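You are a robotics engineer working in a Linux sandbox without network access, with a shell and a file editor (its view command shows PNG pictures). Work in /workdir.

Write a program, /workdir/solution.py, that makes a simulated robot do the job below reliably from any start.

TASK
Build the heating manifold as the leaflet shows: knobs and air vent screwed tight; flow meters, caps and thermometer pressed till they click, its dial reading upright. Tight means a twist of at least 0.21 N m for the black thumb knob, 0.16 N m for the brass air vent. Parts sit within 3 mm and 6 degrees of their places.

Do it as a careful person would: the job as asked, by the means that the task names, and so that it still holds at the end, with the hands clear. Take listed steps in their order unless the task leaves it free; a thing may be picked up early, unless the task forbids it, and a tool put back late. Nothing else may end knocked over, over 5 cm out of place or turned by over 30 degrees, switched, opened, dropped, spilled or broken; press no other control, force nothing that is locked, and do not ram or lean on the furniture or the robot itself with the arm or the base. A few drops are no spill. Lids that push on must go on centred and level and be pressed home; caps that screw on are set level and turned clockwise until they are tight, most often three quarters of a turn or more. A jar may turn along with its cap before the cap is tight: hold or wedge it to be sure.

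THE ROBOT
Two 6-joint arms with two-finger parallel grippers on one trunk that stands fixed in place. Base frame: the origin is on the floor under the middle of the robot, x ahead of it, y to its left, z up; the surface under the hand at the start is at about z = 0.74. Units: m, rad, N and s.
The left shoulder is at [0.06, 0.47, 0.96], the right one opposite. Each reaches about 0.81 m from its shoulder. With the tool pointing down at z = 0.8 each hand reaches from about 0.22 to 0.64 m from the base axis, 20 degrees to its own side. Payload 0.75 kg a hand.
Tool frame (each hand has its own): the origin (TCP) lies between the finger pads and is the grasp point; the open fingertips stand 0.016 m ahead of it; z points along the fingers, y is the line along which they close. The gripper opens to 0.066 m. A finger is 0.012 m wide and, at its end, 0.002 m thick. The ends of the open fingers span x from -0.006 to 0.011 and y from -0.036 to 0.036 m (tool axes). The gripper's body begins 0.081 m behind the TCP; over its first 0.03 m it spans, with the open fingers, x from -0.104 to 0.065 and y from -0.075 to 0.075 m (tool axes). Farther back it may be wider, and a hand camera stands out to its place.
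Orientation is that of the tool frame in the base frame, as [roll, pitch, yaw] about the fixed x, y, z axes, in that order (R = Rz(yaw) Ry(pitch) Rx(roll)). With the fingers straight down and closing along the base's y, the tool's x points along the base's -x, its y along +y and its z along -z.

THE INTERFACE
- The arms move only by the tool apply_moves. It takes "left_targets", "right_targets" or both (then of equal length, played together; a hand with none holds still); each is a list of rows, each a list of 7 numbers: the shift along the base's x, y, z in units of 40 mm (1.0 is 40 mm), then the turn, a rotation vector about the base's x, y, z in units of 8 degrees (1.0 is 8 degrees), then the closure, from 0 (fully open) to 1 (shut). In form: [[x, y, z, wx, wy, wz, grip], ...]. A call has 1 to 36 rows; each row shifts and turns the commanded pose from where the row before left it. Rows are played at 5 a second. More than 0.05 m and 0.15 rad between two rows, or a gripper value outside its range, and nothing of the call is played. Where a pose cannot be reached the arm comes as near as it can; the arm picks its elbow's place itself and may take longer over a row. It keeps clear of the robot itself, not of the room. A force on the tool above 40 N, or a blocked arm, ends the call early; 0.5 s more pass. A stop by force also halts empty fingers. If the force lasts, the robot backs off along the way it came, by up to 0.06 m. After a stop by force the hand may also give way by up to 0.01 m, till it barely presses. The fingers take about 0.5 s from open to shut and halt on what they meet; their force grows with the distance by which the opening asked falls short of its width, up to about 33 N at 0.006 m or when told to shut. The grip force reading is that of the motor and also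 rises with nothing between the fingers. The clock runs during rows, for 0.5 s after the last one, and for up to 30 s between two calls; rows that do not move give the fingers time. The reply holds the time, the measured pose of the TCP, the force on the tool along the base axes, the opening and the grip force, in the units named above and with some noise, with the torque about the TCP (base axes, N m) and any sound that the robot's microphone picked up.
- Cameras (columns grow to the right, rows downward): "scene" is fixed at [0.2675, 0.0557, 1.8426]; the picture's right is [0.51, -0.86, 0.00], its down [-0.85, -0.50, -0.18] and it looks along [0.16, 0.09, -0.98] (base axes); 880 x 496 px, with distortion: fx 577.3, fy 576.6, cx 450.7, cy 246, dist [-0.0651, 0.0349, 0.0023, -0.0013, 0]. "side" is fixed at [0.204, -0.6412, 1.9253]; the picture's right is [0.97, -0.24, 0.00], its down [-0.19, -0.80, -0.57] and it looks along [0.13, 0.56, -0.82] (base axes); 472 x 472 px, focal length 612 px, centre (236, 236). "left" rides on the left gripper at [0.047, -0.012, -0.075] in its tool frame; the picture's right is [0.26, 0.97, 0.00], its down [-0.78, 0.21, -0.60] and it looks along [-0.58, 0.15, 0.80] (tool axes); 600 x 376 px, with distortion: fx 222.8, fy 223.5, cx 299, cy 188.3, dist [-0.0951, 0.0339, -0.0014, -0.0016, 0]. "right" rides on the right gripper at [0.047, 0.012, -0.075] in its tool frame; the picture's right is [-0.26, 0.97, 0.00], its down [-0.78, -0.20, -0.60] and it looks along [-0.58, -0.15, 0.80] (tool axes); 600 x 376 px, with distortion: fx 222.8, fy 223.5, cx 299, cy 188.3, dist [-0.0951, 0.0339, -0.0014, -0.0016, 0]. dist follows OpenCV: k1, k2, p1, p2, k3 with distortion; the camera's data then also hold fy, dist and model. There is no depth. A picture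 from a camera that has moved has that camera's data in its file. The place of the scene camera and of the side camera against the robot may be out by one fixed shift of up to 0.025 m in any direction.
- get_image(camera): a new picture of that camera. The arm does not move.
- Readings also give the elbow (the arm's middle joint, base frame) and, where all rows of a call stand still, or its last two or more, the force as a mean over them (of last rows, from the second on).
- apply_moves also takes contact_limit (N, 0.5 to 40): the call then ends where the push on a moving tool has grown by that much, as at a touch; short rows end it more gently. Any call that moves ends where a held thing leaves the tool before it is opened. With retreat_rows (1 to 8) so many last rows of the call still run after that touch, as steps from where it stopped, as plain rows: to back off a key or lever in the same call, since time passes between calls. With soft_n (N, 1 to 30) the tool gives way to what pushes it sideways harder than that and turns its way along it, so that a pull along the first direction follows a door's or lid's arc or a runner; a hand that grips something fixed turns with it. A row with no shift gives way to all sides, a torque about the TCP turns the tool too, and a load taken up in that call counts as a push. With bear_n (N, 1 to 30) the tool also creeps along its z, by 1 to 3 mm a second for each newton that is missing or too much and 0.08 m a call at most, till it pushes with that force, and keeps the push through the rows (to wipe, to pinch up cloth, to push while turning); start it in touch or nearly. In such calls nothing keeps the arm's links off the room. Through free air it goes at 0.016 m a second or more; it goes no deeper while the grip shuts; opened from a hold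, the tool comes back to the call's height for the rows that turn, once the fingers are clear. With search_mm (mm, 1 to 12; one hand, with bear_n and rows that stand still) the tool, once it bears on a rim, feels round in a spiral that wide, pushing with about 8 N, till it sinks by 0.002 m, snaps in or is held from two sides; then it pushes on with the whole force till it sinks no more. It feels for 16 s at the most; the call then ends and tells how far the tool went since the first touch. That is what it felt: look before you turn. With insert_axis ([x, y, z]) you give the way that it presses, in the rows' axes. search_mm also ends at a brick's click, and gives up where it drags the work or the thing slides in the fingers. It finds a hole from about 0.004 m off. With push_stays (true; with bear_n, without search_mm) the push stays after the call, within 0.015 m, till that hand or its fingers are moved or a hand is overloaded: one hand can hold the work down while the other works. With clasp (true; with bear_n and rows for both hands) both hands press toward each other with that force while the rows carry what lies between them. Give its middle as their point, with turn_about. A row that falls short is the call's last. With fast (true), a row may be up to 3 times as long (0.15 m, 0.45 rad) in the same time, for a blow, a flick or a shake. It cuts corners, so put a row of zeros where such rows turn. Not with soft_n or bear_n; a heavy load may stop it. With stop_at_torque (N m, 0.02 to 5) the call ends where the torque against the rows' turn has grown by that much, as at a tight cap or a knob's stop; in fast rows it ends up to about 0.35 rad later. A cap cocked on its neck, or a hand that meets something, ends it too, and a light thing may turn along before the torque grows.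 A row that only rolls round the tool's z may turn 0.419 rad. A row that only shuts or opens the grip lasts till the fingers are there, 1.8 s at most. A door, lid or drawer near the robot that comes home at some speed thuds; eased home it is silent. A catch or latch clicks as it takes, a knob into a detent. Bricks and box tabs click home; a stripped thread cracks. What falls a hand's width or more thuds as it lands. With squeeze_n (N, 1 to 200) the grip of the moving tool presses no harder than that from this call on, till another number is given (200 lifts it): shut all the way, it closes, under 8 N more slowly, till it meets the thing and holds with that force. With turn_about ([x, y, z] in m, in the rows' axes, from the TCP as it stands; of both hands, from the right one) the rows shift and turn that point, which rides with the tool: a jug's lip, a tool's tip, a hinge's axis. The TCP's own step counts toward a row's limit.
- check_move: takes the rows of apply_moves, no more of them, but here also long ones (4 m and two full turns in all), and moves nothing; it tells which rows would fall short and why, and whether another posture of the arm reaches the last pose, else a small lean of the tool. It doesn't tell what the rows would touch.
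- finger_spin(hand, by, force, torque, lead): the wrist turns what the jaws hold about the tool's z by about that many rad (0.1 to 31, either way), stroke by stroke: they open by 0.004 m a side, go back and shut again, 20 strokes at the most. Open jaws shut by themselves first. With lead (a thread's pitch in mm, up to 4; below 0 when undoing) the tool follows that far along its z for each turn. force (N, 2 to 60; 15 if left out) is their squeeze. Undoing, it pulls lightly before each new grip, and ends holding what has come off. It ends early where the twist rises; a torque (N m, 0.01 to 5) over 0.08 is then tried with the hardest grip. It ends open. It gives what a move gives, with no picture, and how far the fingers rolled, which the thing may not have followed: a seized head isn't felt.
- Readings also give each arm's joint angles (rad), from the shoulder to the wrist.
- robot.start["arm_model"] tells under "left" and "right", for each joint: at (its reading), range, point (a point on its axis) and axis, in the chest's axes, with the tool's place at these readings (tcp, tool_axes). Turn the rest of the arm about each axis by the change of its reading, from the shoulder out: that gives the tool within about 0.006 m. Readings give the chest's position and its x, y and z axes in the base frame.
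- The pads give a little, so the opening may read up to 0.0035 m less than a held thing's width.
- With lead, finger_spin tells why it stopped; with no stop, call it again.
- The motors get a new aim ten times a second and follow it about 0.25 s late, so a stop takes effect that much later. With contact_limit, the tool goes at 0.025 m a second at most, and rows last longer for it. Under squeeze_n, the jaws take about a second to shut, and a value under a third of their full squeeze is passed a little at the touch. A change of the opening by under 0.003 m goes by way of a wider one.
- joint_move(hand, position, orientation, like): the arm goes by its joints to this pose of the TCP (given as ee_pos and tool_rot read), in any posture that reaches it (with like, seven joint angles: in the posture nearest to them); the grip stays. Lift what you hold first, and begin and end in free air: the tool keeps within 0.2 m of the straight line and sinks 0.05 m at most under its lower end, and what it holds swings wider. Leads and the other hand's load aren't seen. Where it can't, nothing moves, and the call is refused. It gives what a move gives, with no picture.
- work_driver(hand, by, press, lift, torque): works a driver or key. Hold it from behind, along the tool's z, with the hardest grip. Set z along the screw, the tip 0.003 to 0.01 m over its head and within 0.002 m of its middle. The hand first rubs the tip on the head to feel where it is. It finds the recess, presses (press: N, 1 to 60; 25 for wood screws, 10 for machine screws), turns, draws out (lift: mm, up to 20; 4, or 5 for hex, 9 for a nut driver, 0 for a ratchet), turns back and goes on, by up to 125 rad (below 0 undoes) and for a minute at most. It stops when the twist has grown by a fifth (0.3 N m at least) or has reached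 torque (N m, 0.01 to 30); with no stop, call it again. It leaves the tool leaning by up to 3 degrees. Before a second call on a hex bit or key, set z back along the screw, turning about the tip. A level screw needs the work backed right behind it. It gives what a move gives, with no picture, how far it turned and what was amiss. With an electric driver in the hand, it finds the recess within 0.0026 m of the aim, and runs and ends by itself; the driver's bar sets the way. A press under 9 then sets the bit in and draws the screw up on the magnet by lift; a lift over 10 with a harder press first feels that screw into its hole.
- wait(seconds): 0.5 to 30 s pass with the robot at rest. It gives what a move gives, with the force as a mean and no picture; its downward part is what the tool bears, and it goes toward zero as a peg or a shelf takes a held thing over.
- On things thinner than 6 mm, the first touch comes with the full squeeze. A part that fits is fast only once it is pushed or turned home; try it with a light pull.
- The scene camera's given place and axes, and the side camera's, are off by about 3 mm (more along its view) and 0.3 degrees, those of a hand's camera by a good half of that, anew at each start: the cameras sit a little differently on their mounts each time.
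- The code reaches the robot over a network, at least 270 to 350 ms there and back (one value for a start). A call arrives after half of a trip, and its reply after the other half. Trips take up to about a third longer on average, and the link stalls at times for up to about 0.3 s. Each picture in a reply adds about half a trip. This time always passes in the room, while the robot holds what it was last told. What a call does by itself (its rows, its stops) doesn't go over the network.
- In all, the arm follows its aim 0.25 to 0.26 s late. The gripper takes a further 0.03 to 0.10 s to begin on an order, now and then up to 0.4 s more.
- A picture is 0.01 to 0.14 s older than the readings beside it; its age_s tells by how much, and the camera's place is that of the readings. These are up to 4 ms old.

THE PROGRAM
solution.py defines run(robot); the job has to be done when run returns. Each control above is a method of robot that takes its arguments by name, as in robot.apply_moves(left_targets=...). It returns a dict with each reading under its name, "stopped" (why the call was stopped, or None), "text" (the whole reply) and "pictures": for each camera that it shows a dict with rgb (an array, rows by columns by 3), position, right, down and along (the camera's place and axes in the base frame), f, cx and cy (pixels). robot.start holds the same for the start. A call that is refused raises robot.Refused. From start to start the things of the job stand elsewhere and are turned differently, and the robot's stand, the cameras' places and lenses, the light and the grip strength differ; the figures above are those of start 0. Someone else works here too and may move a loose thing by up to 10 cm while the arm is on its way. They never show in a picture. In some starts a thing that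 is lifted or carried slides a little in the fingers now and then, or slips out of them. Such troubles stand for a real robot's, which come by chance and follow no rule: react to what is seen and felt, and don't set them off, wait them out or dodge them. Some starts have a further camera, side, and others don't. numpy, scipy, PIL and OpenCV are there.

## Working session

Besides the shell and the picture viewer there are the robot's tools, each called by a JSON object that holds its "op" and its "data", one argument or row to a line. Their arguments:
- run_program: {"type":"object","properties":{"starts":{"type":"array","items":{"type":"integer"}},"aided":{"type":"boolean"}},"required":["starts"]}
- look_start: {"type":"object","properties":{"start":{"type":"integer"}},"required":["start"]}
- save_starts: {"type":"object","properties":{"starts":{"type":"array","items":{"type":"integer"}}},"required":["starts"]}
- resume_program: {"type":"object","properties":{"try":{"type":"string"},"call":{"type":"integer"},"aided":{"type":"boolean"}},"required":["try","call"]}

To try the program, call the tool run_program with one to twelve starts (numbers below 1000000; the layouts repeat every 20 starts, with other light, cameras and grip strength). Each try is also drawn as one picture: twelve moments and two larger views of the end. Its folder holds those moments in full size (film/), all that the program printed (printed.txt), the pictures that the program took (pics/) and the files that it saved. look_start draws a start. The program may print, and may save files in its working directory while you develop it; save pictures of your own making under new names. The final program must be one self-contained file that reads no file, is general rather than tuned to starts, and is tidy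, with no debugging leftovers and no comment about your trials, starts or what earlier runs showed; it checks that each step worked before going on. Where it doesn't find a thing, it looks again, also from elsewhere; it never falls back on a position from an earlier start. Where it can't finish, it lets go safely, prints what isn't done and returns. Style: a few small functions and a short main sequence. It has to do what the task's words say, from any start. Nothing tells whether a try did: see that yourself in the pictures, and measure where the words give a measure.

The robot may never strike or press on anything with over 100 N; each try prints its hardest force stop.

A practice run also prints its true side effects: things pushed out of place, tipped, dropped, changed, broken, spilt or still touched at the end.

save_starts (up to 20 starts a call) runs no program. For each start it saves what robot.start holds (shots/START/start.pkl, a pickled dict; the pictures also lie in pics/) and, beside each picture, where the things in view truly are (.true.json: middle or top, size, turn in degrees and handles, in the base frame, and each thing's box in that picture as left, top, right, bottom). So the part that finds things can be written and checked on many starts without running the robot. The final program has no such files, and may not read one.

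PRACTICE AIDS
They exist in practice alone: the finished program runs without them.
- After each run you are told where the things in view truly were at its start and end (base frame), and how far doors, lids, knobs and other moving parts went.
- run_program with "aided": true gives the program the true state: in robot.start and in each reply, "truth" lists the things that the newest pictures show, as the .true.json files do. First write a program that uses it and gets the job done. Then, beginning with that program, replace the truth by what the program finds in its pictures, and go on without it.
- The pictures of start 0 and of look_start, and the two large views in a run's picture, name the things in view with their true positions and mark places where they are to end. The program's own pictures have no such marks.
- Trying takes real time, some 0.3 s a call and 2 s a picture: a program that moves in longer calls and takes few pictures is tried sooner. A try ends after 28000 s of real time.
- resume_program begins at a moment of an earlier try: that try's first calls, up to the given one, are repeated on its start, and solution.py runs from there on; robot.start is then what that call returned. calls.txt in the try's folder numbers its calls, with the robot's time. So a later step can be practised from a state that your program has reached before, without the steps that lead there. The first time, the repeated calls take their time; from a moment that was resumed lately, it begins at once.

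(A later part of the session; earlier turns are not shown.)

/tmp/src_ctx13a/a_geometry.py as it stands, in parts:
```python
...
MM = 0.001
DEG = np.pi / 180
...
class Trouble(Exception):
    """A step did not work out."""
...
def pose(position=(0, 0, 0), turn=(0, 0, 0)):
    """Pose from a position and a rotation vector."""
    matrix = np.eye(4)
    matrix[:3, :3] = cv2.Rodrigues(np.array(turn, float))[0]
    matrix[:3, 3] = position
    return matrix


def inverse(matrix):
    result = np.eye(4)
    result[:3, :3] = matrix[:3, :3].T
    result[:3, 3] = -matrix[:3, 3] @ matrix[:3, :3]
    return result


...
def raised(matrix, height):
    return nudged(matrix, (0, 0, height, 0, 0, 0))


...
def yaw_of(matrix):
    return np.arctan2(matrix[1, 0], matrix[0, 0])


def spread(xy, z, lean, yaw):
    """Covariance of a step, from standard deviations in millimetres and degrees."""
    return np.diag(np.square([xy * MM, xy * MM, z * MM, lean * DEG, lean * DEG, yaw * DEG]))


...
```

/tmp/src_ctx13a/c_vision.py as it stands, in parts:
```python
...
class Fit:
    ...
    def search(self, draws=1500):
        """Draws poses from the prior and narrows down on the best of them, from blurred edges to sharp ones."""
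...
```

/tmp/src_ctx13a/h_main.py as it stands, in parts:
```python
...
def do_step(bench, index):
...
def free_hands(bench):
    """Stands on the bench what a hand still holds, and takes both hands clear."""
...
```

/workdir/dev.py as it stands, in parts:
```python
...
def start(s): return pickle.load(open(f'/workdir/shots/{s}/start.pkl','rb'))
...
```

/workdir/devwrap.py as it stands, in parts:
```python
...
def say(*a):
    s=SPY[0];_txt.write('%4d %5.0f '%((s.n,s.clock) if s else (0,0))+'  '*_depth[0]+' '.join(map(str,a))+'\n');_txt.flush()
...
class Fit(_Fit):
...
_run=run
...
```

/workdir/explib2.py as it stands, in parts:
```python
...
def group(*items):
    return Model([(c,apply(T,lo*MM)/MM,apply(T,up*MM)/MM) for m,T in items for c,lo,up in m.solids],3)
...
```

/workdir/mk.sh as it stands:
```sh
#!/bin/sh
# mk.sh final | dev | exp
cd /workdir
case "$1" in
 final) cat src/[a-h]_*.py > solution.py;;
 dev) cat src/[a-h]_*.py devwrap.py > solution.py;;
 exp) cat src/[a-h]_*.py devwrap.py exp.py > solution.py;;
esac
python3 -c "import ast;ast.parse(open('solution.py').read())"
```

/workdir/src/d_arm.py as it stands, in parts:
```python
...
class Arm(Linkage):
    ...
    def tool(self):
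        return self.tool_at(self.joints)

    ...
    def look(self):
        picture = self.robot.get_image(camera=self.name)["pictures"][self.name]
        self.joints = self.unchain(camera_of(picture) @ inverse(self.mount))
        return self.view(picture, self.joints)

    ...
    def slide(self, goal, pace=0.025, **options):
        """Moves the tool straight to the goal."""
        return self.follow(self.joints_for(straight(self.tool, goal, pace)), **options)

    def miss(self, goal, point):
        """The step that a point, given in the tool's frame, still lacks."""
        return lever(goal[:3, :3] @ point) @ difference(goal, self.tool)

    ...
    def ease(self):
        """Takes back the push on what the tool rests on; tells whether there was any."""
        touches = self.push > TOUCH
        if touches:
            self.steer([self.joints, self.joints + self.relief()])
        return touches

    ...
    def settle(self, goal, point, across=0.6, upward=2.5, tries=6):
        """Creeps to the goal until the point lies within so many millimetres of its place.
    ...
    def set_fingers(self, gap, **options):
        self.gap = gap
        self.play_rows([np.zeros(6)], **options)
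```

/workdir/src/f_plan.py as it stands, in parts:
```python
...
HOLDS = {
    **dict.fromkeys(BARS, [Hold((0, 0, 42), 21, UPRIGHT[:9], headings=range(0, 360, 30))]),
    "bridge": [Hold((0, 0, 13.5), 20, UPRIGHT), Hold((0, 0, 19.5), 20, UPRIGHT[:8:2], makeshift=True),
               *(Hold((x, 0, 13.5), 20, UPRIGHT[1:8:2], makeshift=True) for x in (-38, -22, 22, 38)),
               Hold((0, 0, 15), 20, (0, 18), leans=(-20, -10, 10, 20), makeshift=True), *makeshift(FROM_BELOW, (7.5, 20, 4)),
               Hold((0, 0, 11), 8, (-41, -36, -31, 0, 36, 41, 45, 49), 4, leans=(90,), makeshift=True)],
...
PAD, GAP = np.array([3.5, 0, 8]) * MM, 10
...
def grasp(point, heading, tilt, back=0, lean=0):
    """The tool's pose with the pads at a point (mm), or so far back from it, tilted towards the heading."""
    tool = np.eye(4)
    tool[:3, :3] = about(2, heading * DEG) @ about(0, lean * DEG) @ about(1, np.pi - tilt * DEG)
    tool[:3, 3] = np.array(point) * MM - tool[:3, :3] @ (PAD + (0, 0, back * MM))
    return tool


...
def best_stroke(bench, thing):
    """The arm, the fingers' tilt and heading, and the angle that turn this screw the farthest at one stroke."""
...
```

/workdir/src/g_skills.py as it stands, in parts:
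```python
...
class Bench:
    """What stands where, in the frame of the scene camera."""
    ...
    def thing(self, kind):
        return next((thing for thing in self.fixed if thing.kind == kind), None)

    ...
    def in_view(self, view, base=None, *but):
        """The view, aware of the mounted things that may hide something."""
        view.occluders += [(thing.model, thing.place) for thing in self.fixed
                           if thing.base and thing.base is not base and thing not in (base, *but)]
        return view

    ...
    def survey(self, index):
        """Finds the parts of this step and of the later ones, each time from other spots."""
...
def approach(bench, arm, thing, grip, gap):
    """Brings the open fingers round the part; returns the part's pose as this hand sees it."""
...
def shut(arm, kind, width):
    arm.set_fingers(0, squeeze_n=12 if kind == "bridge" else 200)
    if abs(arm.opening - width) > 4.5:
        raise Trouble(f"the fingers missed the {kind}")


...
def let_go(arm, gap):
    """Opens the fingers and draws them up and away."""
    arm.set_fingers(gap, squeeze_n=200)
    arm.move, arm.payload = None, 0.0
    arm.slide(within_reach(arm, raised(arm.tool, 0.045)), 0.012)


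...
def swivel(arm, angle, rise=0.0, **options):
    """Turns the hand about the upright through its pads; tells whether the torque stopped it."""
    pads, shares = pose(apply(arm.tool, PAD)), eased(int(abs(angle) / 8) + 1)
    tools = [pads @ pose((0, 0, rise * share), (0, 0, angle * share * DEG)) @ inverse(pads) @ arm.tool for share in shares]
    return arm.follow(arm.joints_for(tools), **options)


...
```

```bash
cd /workdir && cp exp.py exp_034.py && cat > exp.py <<'EOF'

_screw=screw
def kyaw(robot,arm):
    r=robot.calls[-1][3];p=r[arm.name+'_ee_pos'];t=[t for t in r.get('truth',[]) if 'knob' in t['name'] and np.hypot(t['centre'][0]-p[0],t['centre'][1]-p[1])<.03]
    return t[0]['yaw'] if t else np.nan
def curve(bench,arm,steps):
    y0,k0,out=yaw_of(arm.tool),kyaw(bench.robot,arm),[]
    for a in steps:
        swivel(arm,a,still=3);r=bench.robot.calls[-1][3]
        out.append('%.0f/%.0f/%.2f'%((((yaw_of(arm.tool)-y0)/DEG+180)%360-180),(kyaw(bench.robot,arm)-k0+180)%360-180,r[arm.name+'_moment'][2]))
    say('CURVE',*out)
def screw(bench,thing):
    point,width,*_=HOLDS[thing.kind][0]
    arm,tilt,heading,stroke=best_stroke(bench,thing);say('CURVE',thing.kind,arm.name,tilt)
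    thing.place,grip=pose(thing.place[:3,3]),grasp(point,heading,tilt);place=approach(bench,arm,thing,grip,width+14);total=0;phase=0
    for _ in range(3600//stroke+8):
        arm.settle(place@grip,PAD,across=1.5,upward=3.5,tries=3)
        if abs(arm.miss(place@grip,PAD)[2])>5*MM: continue
        shut(arm,thing.kind,width);height=arm.tool[2,3];left=(5.6 if thing.kind=='knob' else 3.5)*360-total
        if left>5: swivel(arm,-min(stroke,left),-3*MM,still=2,stop_at_torque=0.3)
        elif not phase:
            y=yaw_of(arm.tool);phase=swivel(arm,-min(stroke,90),-1*MM,still=2,stop_at_torque=0.15);say('CURVE stroke',phase,'%.0f'%(((yaw_of(arm.tool)-y)/DEG+180)%360-180))
            if phase: curve(bench,arm,[4,5,5,5,5,5])
        else:
            curve(bench,arm,[-5]*12 if phase==1 else [-3]*7 if phase<4 else [3]*6+[-3]*10);phase+=1
        turn=(70-yaw_of(arm.tool@inverse(grip))/DEG)%360-70;total+=turn
        if phase==5:
            let_go(arm,width+14);return arm
        if arm.tool[2,3]>height+3*MM: arm.slide(raised(arm.tool,height-arm.tool[2,3]),still=2);arm.ease()
        arm.set_fingers(width+14);swivel(arm,turn,(place@grip)[2,3]+3*MM-arm.tool[2,3])
        fit=Fit(bench.in_view(arm.look()),thing.model,place,spread(1.5,1,0.3,0));place=pose(fit.place[:3,3]) if fit.score>.23 else place
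    raise Trouble('not tight')
def tight(robot,n):
    global screw
    bench=Bench(robot);mine=screw
    for i in range(7):
        for attempt in range(3):
            try:
                if attempt or not i: bench.survey(i)
                do_step(bench,i);break
            except Trouble as e: say('CURVE trouble',e);free_hands(bench);screw=_screw
        screw=mine
    free_hands(bench)
def MAIN(robot):
    import re
    n=int(re.search(r'start(\d+)',os.getcwd()).group(1))
    return tight(robot,n) if n>=1000 else _run(robot)
EOF
sh mk.sh exp
```

```text
(no output)
```

{"op": "run_program", "data": {
  "starts": [1046,1047,1062],
  "aided": true
}}

```text
start 1046: the program ran to its end; ended at 2026 s after 894 calls; force stops 0; side effects: none; picture: runs/035_start1046/film.png
truly, at the start (base frame, m): red-banded supply bar middle [0.344, 0.049, 0.762], turned -86.0 degrees; blue-banded return bar middle [0.26, 0.065, 0.762], turned -90.0 degrees; clamp bridge middle [0.516, -0.218, 0.747], turned -94.0 degrees; clamp bridge middle [0.335, -0.191, 0.747], turned -97.0 degrees; brass valve insert middle [0.205, 0.057, 0.754], turned -101.0 degrees; brass valve insert middle [0.623, 0.253, 0.754], turned -47.0 degrees; brass valve insert middle [0.309, 0.501, 0.754], turned -20.0 degrees; brass valve insert middle [0.523, 0.213, 0.754], turned 58.0 degrees; black thumb knob middle [0.366, -0.134, 0.749], turned 6.0 degrees; black thumb knob middle [0.357, -0.303, 0.749], turned -147.0 degrees; flow meter middle [0.247, 0.421, 0.769], turned -38.0 degrees; blue valve cap middle [0.598, 0.027, 0.757], turned 145.0 degrees; flow meter middle [0.37, 0.22, 0.769], turned -107.0 degrees; blue valve cap middle [0.308, -0.139, 0.757], turned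 33.0 degrees; flow meter middle [0.45, 0.419, 0.769], turned 36.0 degrees; blue valve cap middle [0.595, -0.1, 0.757], turned -137.0 degrees
truly, at the end (base frame, m): red-banded supply bar middle [0.505, 0.051, 0.786], turned -90.0 degrees; blue-banded return bar middle [0.432, 0.051, 0.786], turned -90.0 degrees; clamp bridge middle [0.475, 0.173, 0.794], turned 90.0 degrees; clamp bridge middle [0.475, -0.073, 0.794], turned -90.0 degrees; brass valve insert middle [0.205, 0.057, 0.754], turned -101.0 degrees; brass valve insert middle [0.623, 0.253, 0.754], turned -47.0 degrees; brass valve insert middle [0.309, 0.501, 0.754], turned -20.0 degrees; brass valve insert middle [0.523, 0.213, 0.754], turned 58.0 degrees; black thumb knob middle [0.476, 0.172, 0.811], turned 79.0 degrees; black thumb knob middle [0.476, -0.072, 0.811], turned 108.0 degrees; flow meter middle [0.247, 0.421, 0.769], turned -38.0 degrees; blue valve cap middle [0.626, -0.048, 0.757], turned 138.0 degrees; flow meter middle [0.37, 0.22, 0.769], turned -107.0 degrees; blue valve cap middle [0.308, -0.139, 0.757], turned 33.0 degrees; flow meter middle [0.45, 0.419, 0.769], turned 36.0 degrees; blue valve cap middle [0.595, -0.1, 0.757], turned -137.0 degrees
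calls 894 clock 2026 real 2592 cpu 61 rss 280

start 1047: the program ran to its end; ended at 2150 s after 958 calls; force stops 0; side effects: none; picture: runs/035_start1047/film.png
truly, at the start (base frame, m): red-banded supply bar middle [0.345, 0.017, 0.762], turned -82.0 degrees; blue-banded return bar middle [0.241, -0.008, 0.762], turned -86.0 degrees; clamp bridge middle [0.476, -0.214, 0.747], turned -101.0 degrees; clamp bridge middle [0.323, -0.3, 0.747], turned -73.0 degrees; brass valve insert middle [0.271, 0.172, 0.754], turned 29.0 degrees; brass valve insert middle [0.606, 0.409, 0.754], turned 110.0 degrees; brass valve insert middle [0.594, 0.073, 0.754], turned -20.0 degrees; brass valve insert middle [0.536, 0.377, 0.754], turned 16.0 degrees; black thumb knob middle [0.66, -0.233, 0.749], turned 109.0 degrees; black thumb knob middle [0.262, -0.186, 0.749], turned 58.0 degrees; flow meter middle [0.219, 0.218, 0.769], turned 98.0 degrees; blue valve cap middle [0.575, -0.315, 0.757], turned 44.0 degrees; flow meter middle [0.629, 0.263, 0.769], turned -68.0 degrees; blue valve cap middle [0.327, -0.222, 0.757], turned -132.0 degrees; flow meter middle [0.29, 0.422, 0.769], turned -170.0 degrees; blue valve cap middle [0.685, -0.136, 0.757], turned -21.0 degrees
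truly, at the end (base frame, m): red-banded supply bar middle [0.506, 0.049, 0.786], turned -90.0 degrees; blue-banded return bar middle [0.432, 0.049, 0.786], turned -90.0 degrees; clamp bridge middle [0.475, -0.073, 0.794], turned -90.0 degrees; clamp bridge middle [0.476, 0.172, 0.794], turned 91.0 degrees; brass valve insert middle [0.271, 0.172, 0.754], turned 29.0 degrees; brass valve insert middle [0.606, 0.409, 0.754], turned 110.0 degrees; brass valve insert middle [0.594, 0.073, 0.754], turned -20.0 degrees; brass valve insert middle [0.536, 0.377, 0.754], turned 16.0 degrees; black thumb knob middle [0.476, 0.172, 0.811], turned 88.0 degrees; black thumb knob middle [0.476, -0.072, 0.811], turned -75.0 degrees; flow meter middle [0.219, 0.218, 0.769], turned 98.0 degrees; blue valve cap middle [0.575, -0.315, 0.757], turned 44.0 degrees; flow meter middle [0.629, 0.263, 0.769], turned -68.0 degrees; blue valve cap middle [0.327, -0.222, 0.757], turned -132.0 degrees; flow meter middle [0.29, 0.422, 0.769], turned -170.0 degrees; blue valve cap middle [0.685, -0.136, 0.757], turned -21.0 degrees
calls 958 clock 2150 real 2726 cpu 63 rss 307

start 1062: the program ran to its end; ended at 1834 s after 832 calls; force stops 0; side effects: none; picture: runs/035_start1062/film.png
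truly, at the start (base frame, m): red-banded supply bar middle [0.322, 0.026, 0.762], turned -91.0 degrees; blue-banded return bar middle [0.242, 0.049, 0.762], turned -94.0 degrees; clamp bridge middle [0.249, -0.18, 0.747], turned 10.0 degrees; clamp bridge middle [0.605, -0.311, 0.747], turned -111.0 degrees; brass valve insert middle [0.253, 0.228, 0.754], turned -71.0 degrees; brass valve insert middle [0.208, 0.268, 0.754], turned 51.0 degrees; brass valve insert middle [0.391, -0.019, 0.754], turned -132.0 degrees; brass valve insert middle [0.605, 0.33, 0.754], turned -6.0 degrees; black thumb knob middle [0.422, -0.164, 0.749], turned -26.0 degrees; black thumb knob middle [0.588, -0.142, 0.749], turned 99.0 degrees; flow meter middle [0.437, 0.391, 0.769], turned -171.0 degrees; blue valve cap middle [0.611, 0.008, 0.757], turned 142.0 degrees; flow meter middle [0.351, 0.194, 0.769], turned -91.0 degrees; blue valve cap middle [0.48, -0.261, 0.757], turned -117.0 degrees; flow meter middle [0.408, 0.217, 0.769], turned -159.0 degrees; blue valve cap middle [0.632, 0.159, 0.757], turned 14.0 degrees
truly, at the end (base frame, m): red-banded supply bar middle [0.505, 0.05, 0.786], turned -90.0 degrees; blue-banded return bar middle [0.432, 0.05, 0.786], turned -90.0 degrees; clamp bridge middle [0.475, 0.172, 0.794], turned 89.0 degrees; clamp bridge middle [0.476, -0.073, 0.794], turned -90.0 degrees; brass valve insert middle [0.253, 0.228, 0.754], turned -71.0 degrees; brass valve insert middle [0.208, 0.268, 0.754], turned 51.0 degrees; brass valve insert middle [0.391, -0.019, 0.754], turned -132.0 degrees; brass valve insert middle [0.605, 0.33, 0.754], turned -6.0 degrees; black thumb knob middle [0.476, 0.172, 0.811], turned -35.0 degrees; black thumb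 knob middle [0.476, -0.072, 0.812], turned 141.0 degrees; flow meter middle [0.437, 0.391, 0.769], turned -171.0 degrees; blue valve cap middle [0.33, -0.182, 0.757], turned 120.0 degrees; flow meter middle [0.351, 0.194, 0.769], turned -91.0 degrees; blue valve cap middle [0.48, -0.261, 0.757], turned -117.0 degrees; flow meter middle [0.408, 0.217, 0.769], turned -159.0 degrees; blue valve cap middle [0.632, 0.159, 0.757], turned 14.0 degrees
calls 832 clock 1834 real 2335 cpu 55 rss 279
```

```bash
cd /workdir; ls runs | tail -5; grep -h CURVE runs/035_start{1046,1047,1062}/log.txt | cut -c1-600
```

```text
034_start1026
034_start1029
035_start1046
035_start1047
035_start1062
  39   141 CURVE trouble the cap is not where it was
 274   640   CURVE knob left 0
 361   908   CURVE stroke False -90
 366   922   CURVE stroke True -70
 372   932   CURVE 4/3/-0.16 9/9/-0.09 14/14/-0.07 20/19/-0.06 25/24/-0.05 29/29/0.00
 393   964   CURVE -4/-4/0.04 -9/-9/0.07 -14/-14/0.05 -19/-19/0.11 -24/-24/0.13 -29/-29/0.14 -34/-33/0.14 -39/-38/0.19 -43/-43/0.29 -48/-47/0.29 -53/-52/0.32 -57/-56/0.38
 409   990   CURVE -1/-1/0.39 -4/-1/0.35 -7/-2/0.28 -10/-2/0.21 -14/-2/0.18 -16/-2/0.35 -18/-3/0.35
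 421  1008   CURVE -0/0/0.37 -3/-1/0.38 -7/-1/0.38 -10/-2/0.27 -14/-2/0.19 -16/-2/0.27 -19/-2/0.25
 443  1042   CURVE 2/1/-0.17 4/1/-0.23 8/1/-0.19 10/2/-0.32 13/3/-0.44 16/5/-0.37 16/6/0.03 15/5/0.28 12/3/0.42 9/1/0.41 6/-1/0.48 4/-3/0.46 1/-6/0.45 -2/-7/0.55 -5/-9/0.55 -8/-10/0.51
 480  1110   CURVE knob right 25
 590  1418   CURVE stroke False -90
 595  1430   CURVE stroke True -31
 601  1440   CURVE 4/4/-0.11 10/9/-0.14 14/14/0.01 19/19/-0.04 23/24/-0.12 29/29/-0.08
 622  1472   CURVE -5/-4/0.12 -10/-9/0.13 -15/-14/0.16 -19/-19/0.15 -24/-23/0.12 -30/-29/0.08 -34/-33/0.12 -39/-38/0.02 -44/-43/0.15 -49/-48/0.13 -54/-53/0.05 -59/-57/0.07
 636  1493   CURVE -2/-2/0.21 -5/-5/0.19 -7/-7/0.21 -11/-10/0.25 -13/-13/0.29 -16/-15/0.26 -19/-18/0.32
 648  1511   CURVE -1/-1/0.30 -3/-2/0.39 -6/-3/0.37 -9/-3/0.28 -13/-4/0.37 -17/-4/0.14 -19/-4/0.10
 670  1546   CURVE 2/0/-0.18 4/1/-0.27 7/2/-0.44 9/4/-0.38 12/7/-0.29 16/10/-0.33 15/10/0.19 13/8/0.30 10/5/0.29 8/3/0.38 5/0/0.33 2/-2/0.41 -1/-4/0.45 -4/-6/0.36 -6/-7/0.50 -9/-8/0.38
 700  1609   CURVE vent right 41
 808  1879   CURVE stroke False -89
 813  1894   CURVE stroke True -76
 819  1904   CURVE 3/nan/-0.43 8/nan/-0.44 13/nan/-0.36 18/nan/-0.28 24/nan/-0.19 29/nan/0.04
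 840  1937   CURVE -4/nan/0.37 -10/nan/0.34 -15/nan/0.38 -19/nan/0.42 -24/nan/0.43 -27/nan/0.42 -32/nan/0.51 -37/nan/0.37 -42/nan/0.39 -48/nan/0.12 -53/nan/0.37 -57/nan/0.47
 853  1958   CURVE -1/nan/0.52 -3/nan/0.37 -7/nan/0.40 -9/nan/0.37 -12/nan/0.38 -16/nan/0.26 -18/nan/0.44
 867  1979   CURVE -1/nan/0.65 -3/nan/0.67 -7/nan/0.36 -9/nan/0.57 -12/nan/0.61 -14/nan/0.79 -17/nan/0.61
 890  2015   CURVE 2/nan/-0.49 4/nan/-0.44 7/nan/-0.44 10/nan/-0.43 13/nan/-0.41 16/nan/-0.41 14/nan/0.42 11/nan/0.43 9/nan/0.44 6/nan/0.30 3/nan/0.55 0/nan/0.54 -1/nan/0.59 -3/nan/0.70 -6/nan/0.47 -9/nan/0.53
 252   543   CURVE knob left 0
 345   821   CURVE stroke False -90
 351   837   CURVE stroke False -89
 357   850   CURVE stroke True -18
 363   860   CURVE 4/3/-0.15 9/8/-0.13 14/13/-0.10 19/18/-0.09 25/23/-0.06 30/28/-0.10
 379   886   CURVE -4/-4/0.11 -9/-9/0.14 -14/-14/0.14 -19/-18/0.18 -24/-23/0.20 -28/-27/0.21 -33/-32/0.24 -38/-36/0.31 -43/-37/0.27 -48/-37/0.25 -52/-40/0.34 -57/-43/0.46
 391   905   CURVE -0/-1/0.43 -3/-3/0.45 -6/-6/0.49 -9/-9/0.49 -11/-11/0.57 -14/-14/0.59 -17/-16/0.61
 407   930   CURVE -1/-1/0.33 -3/-1/0.37 -7/-1/0.27 -10/-1/0.23 -12/-1/0.36 -15/-2/0.47 -17/-2/0.59
 429   964   CURVE 1/1/-0.31 4/1/-0.38 7/2/-0.33 10/2/-0.28 14/2/-0.12 15/3/-0.28 16/3/0.06 15/2/0.47 13/2/0.57 10/-1/0.63 7/-3/0.62 4/-5/0.67 1/-6/0.63 -3/-6/0.53 -6/-7/0.49 -10/-7/0.33
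 460  1023   CURVE knob right 25
 579  1355   CURVE stroke False -90
 587  1372   CURVE stroke True -40
 593  1382   CURVE 4/4/-0.09 9/9/-0.08 14/14/-0.12 19/19/-0.20 25/24/-0.11 29/29/-0.07
 612  1412   CURVE -4/-4/0.12 -9/-9/0.16 -14/-14/0.20 -20/-20/0.06 -24/-24/0.15 -29/-29/0.13 -34/-34/0.11 -39/-38/0.20 -44/-43/0.14 -48/-48/0.18 -53/-51/0.14 -58/-52/0.11
 625  1433   CURVE -2/0/0.09 -4/-2/0.25 -7/-5/0.11 -10/-7/0.29 -13/-9/0.43 -15/-11/0.27 -18/-14/0.28
 639  1454   CURVE -1/-1/0.31 -4/-1/0.35 -6/-2/0.31 -10/-2/0.33 -13/-2/0.30 -17/-3/0.16 -19/-3/0.23
 664  1493   CURVE 1/0/-0.25 4/1/-0.23 6/1/-0.27 9/4/-0.32 12/7/-0.29 15/9/-0.27 15/9/0.24 13/7/0.30 10/4/0.33 8/2/0.35 5/-1/0.49 2/-3/0.32 -1/-6/0.30 -3/-8/0.44 -5/-11/0.40 -8/-13/0.54
 752  1707   CURVE vent right 41
 874  2002   CURVE stroke False -90
 882  2022   CURVE stroke True -76
 888  2032   CURVE 4/nan/-0.42 8/nan/-0.36 14/nan/-0.29 19/nan/-0.18 24/nan/-0.02 29/nan/-0.02
 908  2064   CURVE -4/nan/0.18 -10/nan/0.19 -15/nan/0.37 -20/nan/0.39 -25/nan/0.35 -30/nan/0.33 -32/nan/0.40 -37/nan/0.46 -41/nan/0.42 -48/nan/0.16 -53/nan/0.44 -57/nan/0.55
 920  2084   CURVE -2/nan/0.26 -4/nan/0.47 -7/nan/0.40 -10/nan/0.51 -13/nan/0.51 -16/nan/0.50 -19/nan/0.57
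 931  2101   CURVE -1/nan/0.61 -3/nan/0.60 -6/nan/0.70 -8/nan/0.63 -13/nan/0.40 -16/nan/0.49 -18/nan/0.62
 954  2138   CURVE 2/nan/-0.43 5/nan/-0.49 7/nan/-0.42 11/nan/-0.44 13/nan/-0.40 17/nan/-0.34 15/nan/0.29 12/nan/0.41 9/nan/0.43 6/nan/0.42 3/nan/0.45 0/nan/0.44 -1/nan/0.68 -2/nan/0.83 -5/nan/0.80 -8/nan/0.69
 230   502   CURVE knob left 0
 304   752   CURVE stroke False -89
 314   773   CURVE stroke True -87
 320   783   CURVE 3/4/-0.19 9/10/-0.15 14/15/-0.11 19/20/-0.10 24/25/-0.09 29/30/-0.10
 337   812   CURVE -4/-4/0.09 -9/-9/0.06 -14/-14/0.14 -19/-19/0.13 -23/-23/0.23 -28/-28/0.26 -33/-32/0.25 -38/-37/0.33 -43/-41/0.36 -47/-45/0.38 -52/-49/0.49 -56/-53/0.50
 349   831   CURVE -0/-1/0.43 -2/-2/0.48 -5/-4/0.50 -9/-5/0.44 -12/-5/0.46 -15/-6/0.42 -18/-6/0.35
 365   855   CURVE -1/0/0.39 -3/-1/0.51 -5/-2/0.60 -8/-4/0.56 -12/-5/0.54 -15/-5/0.50 -18/-6/0.43
 386   888   CURVE 0/0/-0.41 3/1/-0.53 6/2/-0.50 9/3/-0.46 12/3/-0.42 16/4/-0.38 16/4/0.16 15/4/0.46 12/3/0.48 9/3/0.40 5/2/0.34 2/2/0.22 -1/2/0.33 -3/2/0.32 -6/1/0.47 -8/1/0.60
 413   938   CURVE knob right 18
 536  1251   CURVE stroke True -30
 542  1261   CURVE 4/5/-0.06 9/9/-0.07 14/15/-0.08 20/20/-0.08 25/25/-0.09 30/30/-0.08
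 563  1292   CURVE -5/-4/0.10 -10/-10/0.04 -15/-15/0.10 -20/-20/0.04 -25/-24/0.10 -30/-29/0.06 -35/-34/0.05 -40/-39/0.01 -45/-44/0.10 -50/-49/0.08 -55/-54/0.00 -60/-59/0.01
 577  1316   CURVE -3/-2/0.08 -5/-5/0.02 -8/-8/-0.02 -11/-11/0.01 -14/-13/-0.01 -18/-17/0.11 -20/-19/0.01
 589  1334   CURVE -2/-3/0.02 -5/-6/0.08 -8/-9/0.11 -11/-12/0.05 -14/-15/0.07 -18/-19/0.14 -21/-22/0.10
 609  1366   CURVE 3/3/-0.08 5/5/-0.04 8/8/-0.10 11/11/-0.04 14/14/-0.12 18/17/-0.10 15/15/-0.05 12/12/0.09 10/9/0.09 6/6/0.06 4/3/0.06 0/0/0.07 -3/-3/0.05 -6/-7/0.11 -9/-9/0.09 -12/-12/0.01
 641  1433   CURVE vent right 36
 743  1681   CURVE stroke False -90
 748  1694   CURVE stroke False -88
 754  1707   CURVE stroke True -26
 760  1717   CURVE 3/nan/-0.36 8/nan/-0.38 13/nan/-0.33 18/nan/-0.26 23/nan/-0.22 28/nan/-0.11
 777  1743   CURVE -5/nan/0.17 -10/nan/0.22 -14/nan/0.25 -19/nan/0.30 -24/nan/0.35 -29/nan/0.35 -33/nan/0.50 -39/nan/0.40 -44/nan/0.36 -49/nan/0.43 -53/nan/0.81 -59/nan/0.52
 789  1763   CURVE -2/nan/0.33 -5/nan/0.48 -7/nan/0.60 -10/nan/0.61 -13/nan/0.61 -16/nan/0.45 -19/nan/0.42
 804  1785   CURVE -1/nan/0.51 -3/nan/0.66 -5/nan/0.72 -8/nan/0.68 -11/nan/0.62 -14/nan/0.55 -18/nan/0.38
 828  1823   CURVE 2/nan/-0.46 5/nan/-0.40 8/nan/-0.40 11/nan/-0.39 15/nan/-0.35 17/nan/-0.36 15/nan/0.31 12/nan/0.34 10/nan/0.44 7/nan/0.44 4/nan/0.40 1/nan/0.46 -1/nan/0.55 -3/nan/0.58 -6/nan/0.34 -10/nan/0.37
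```

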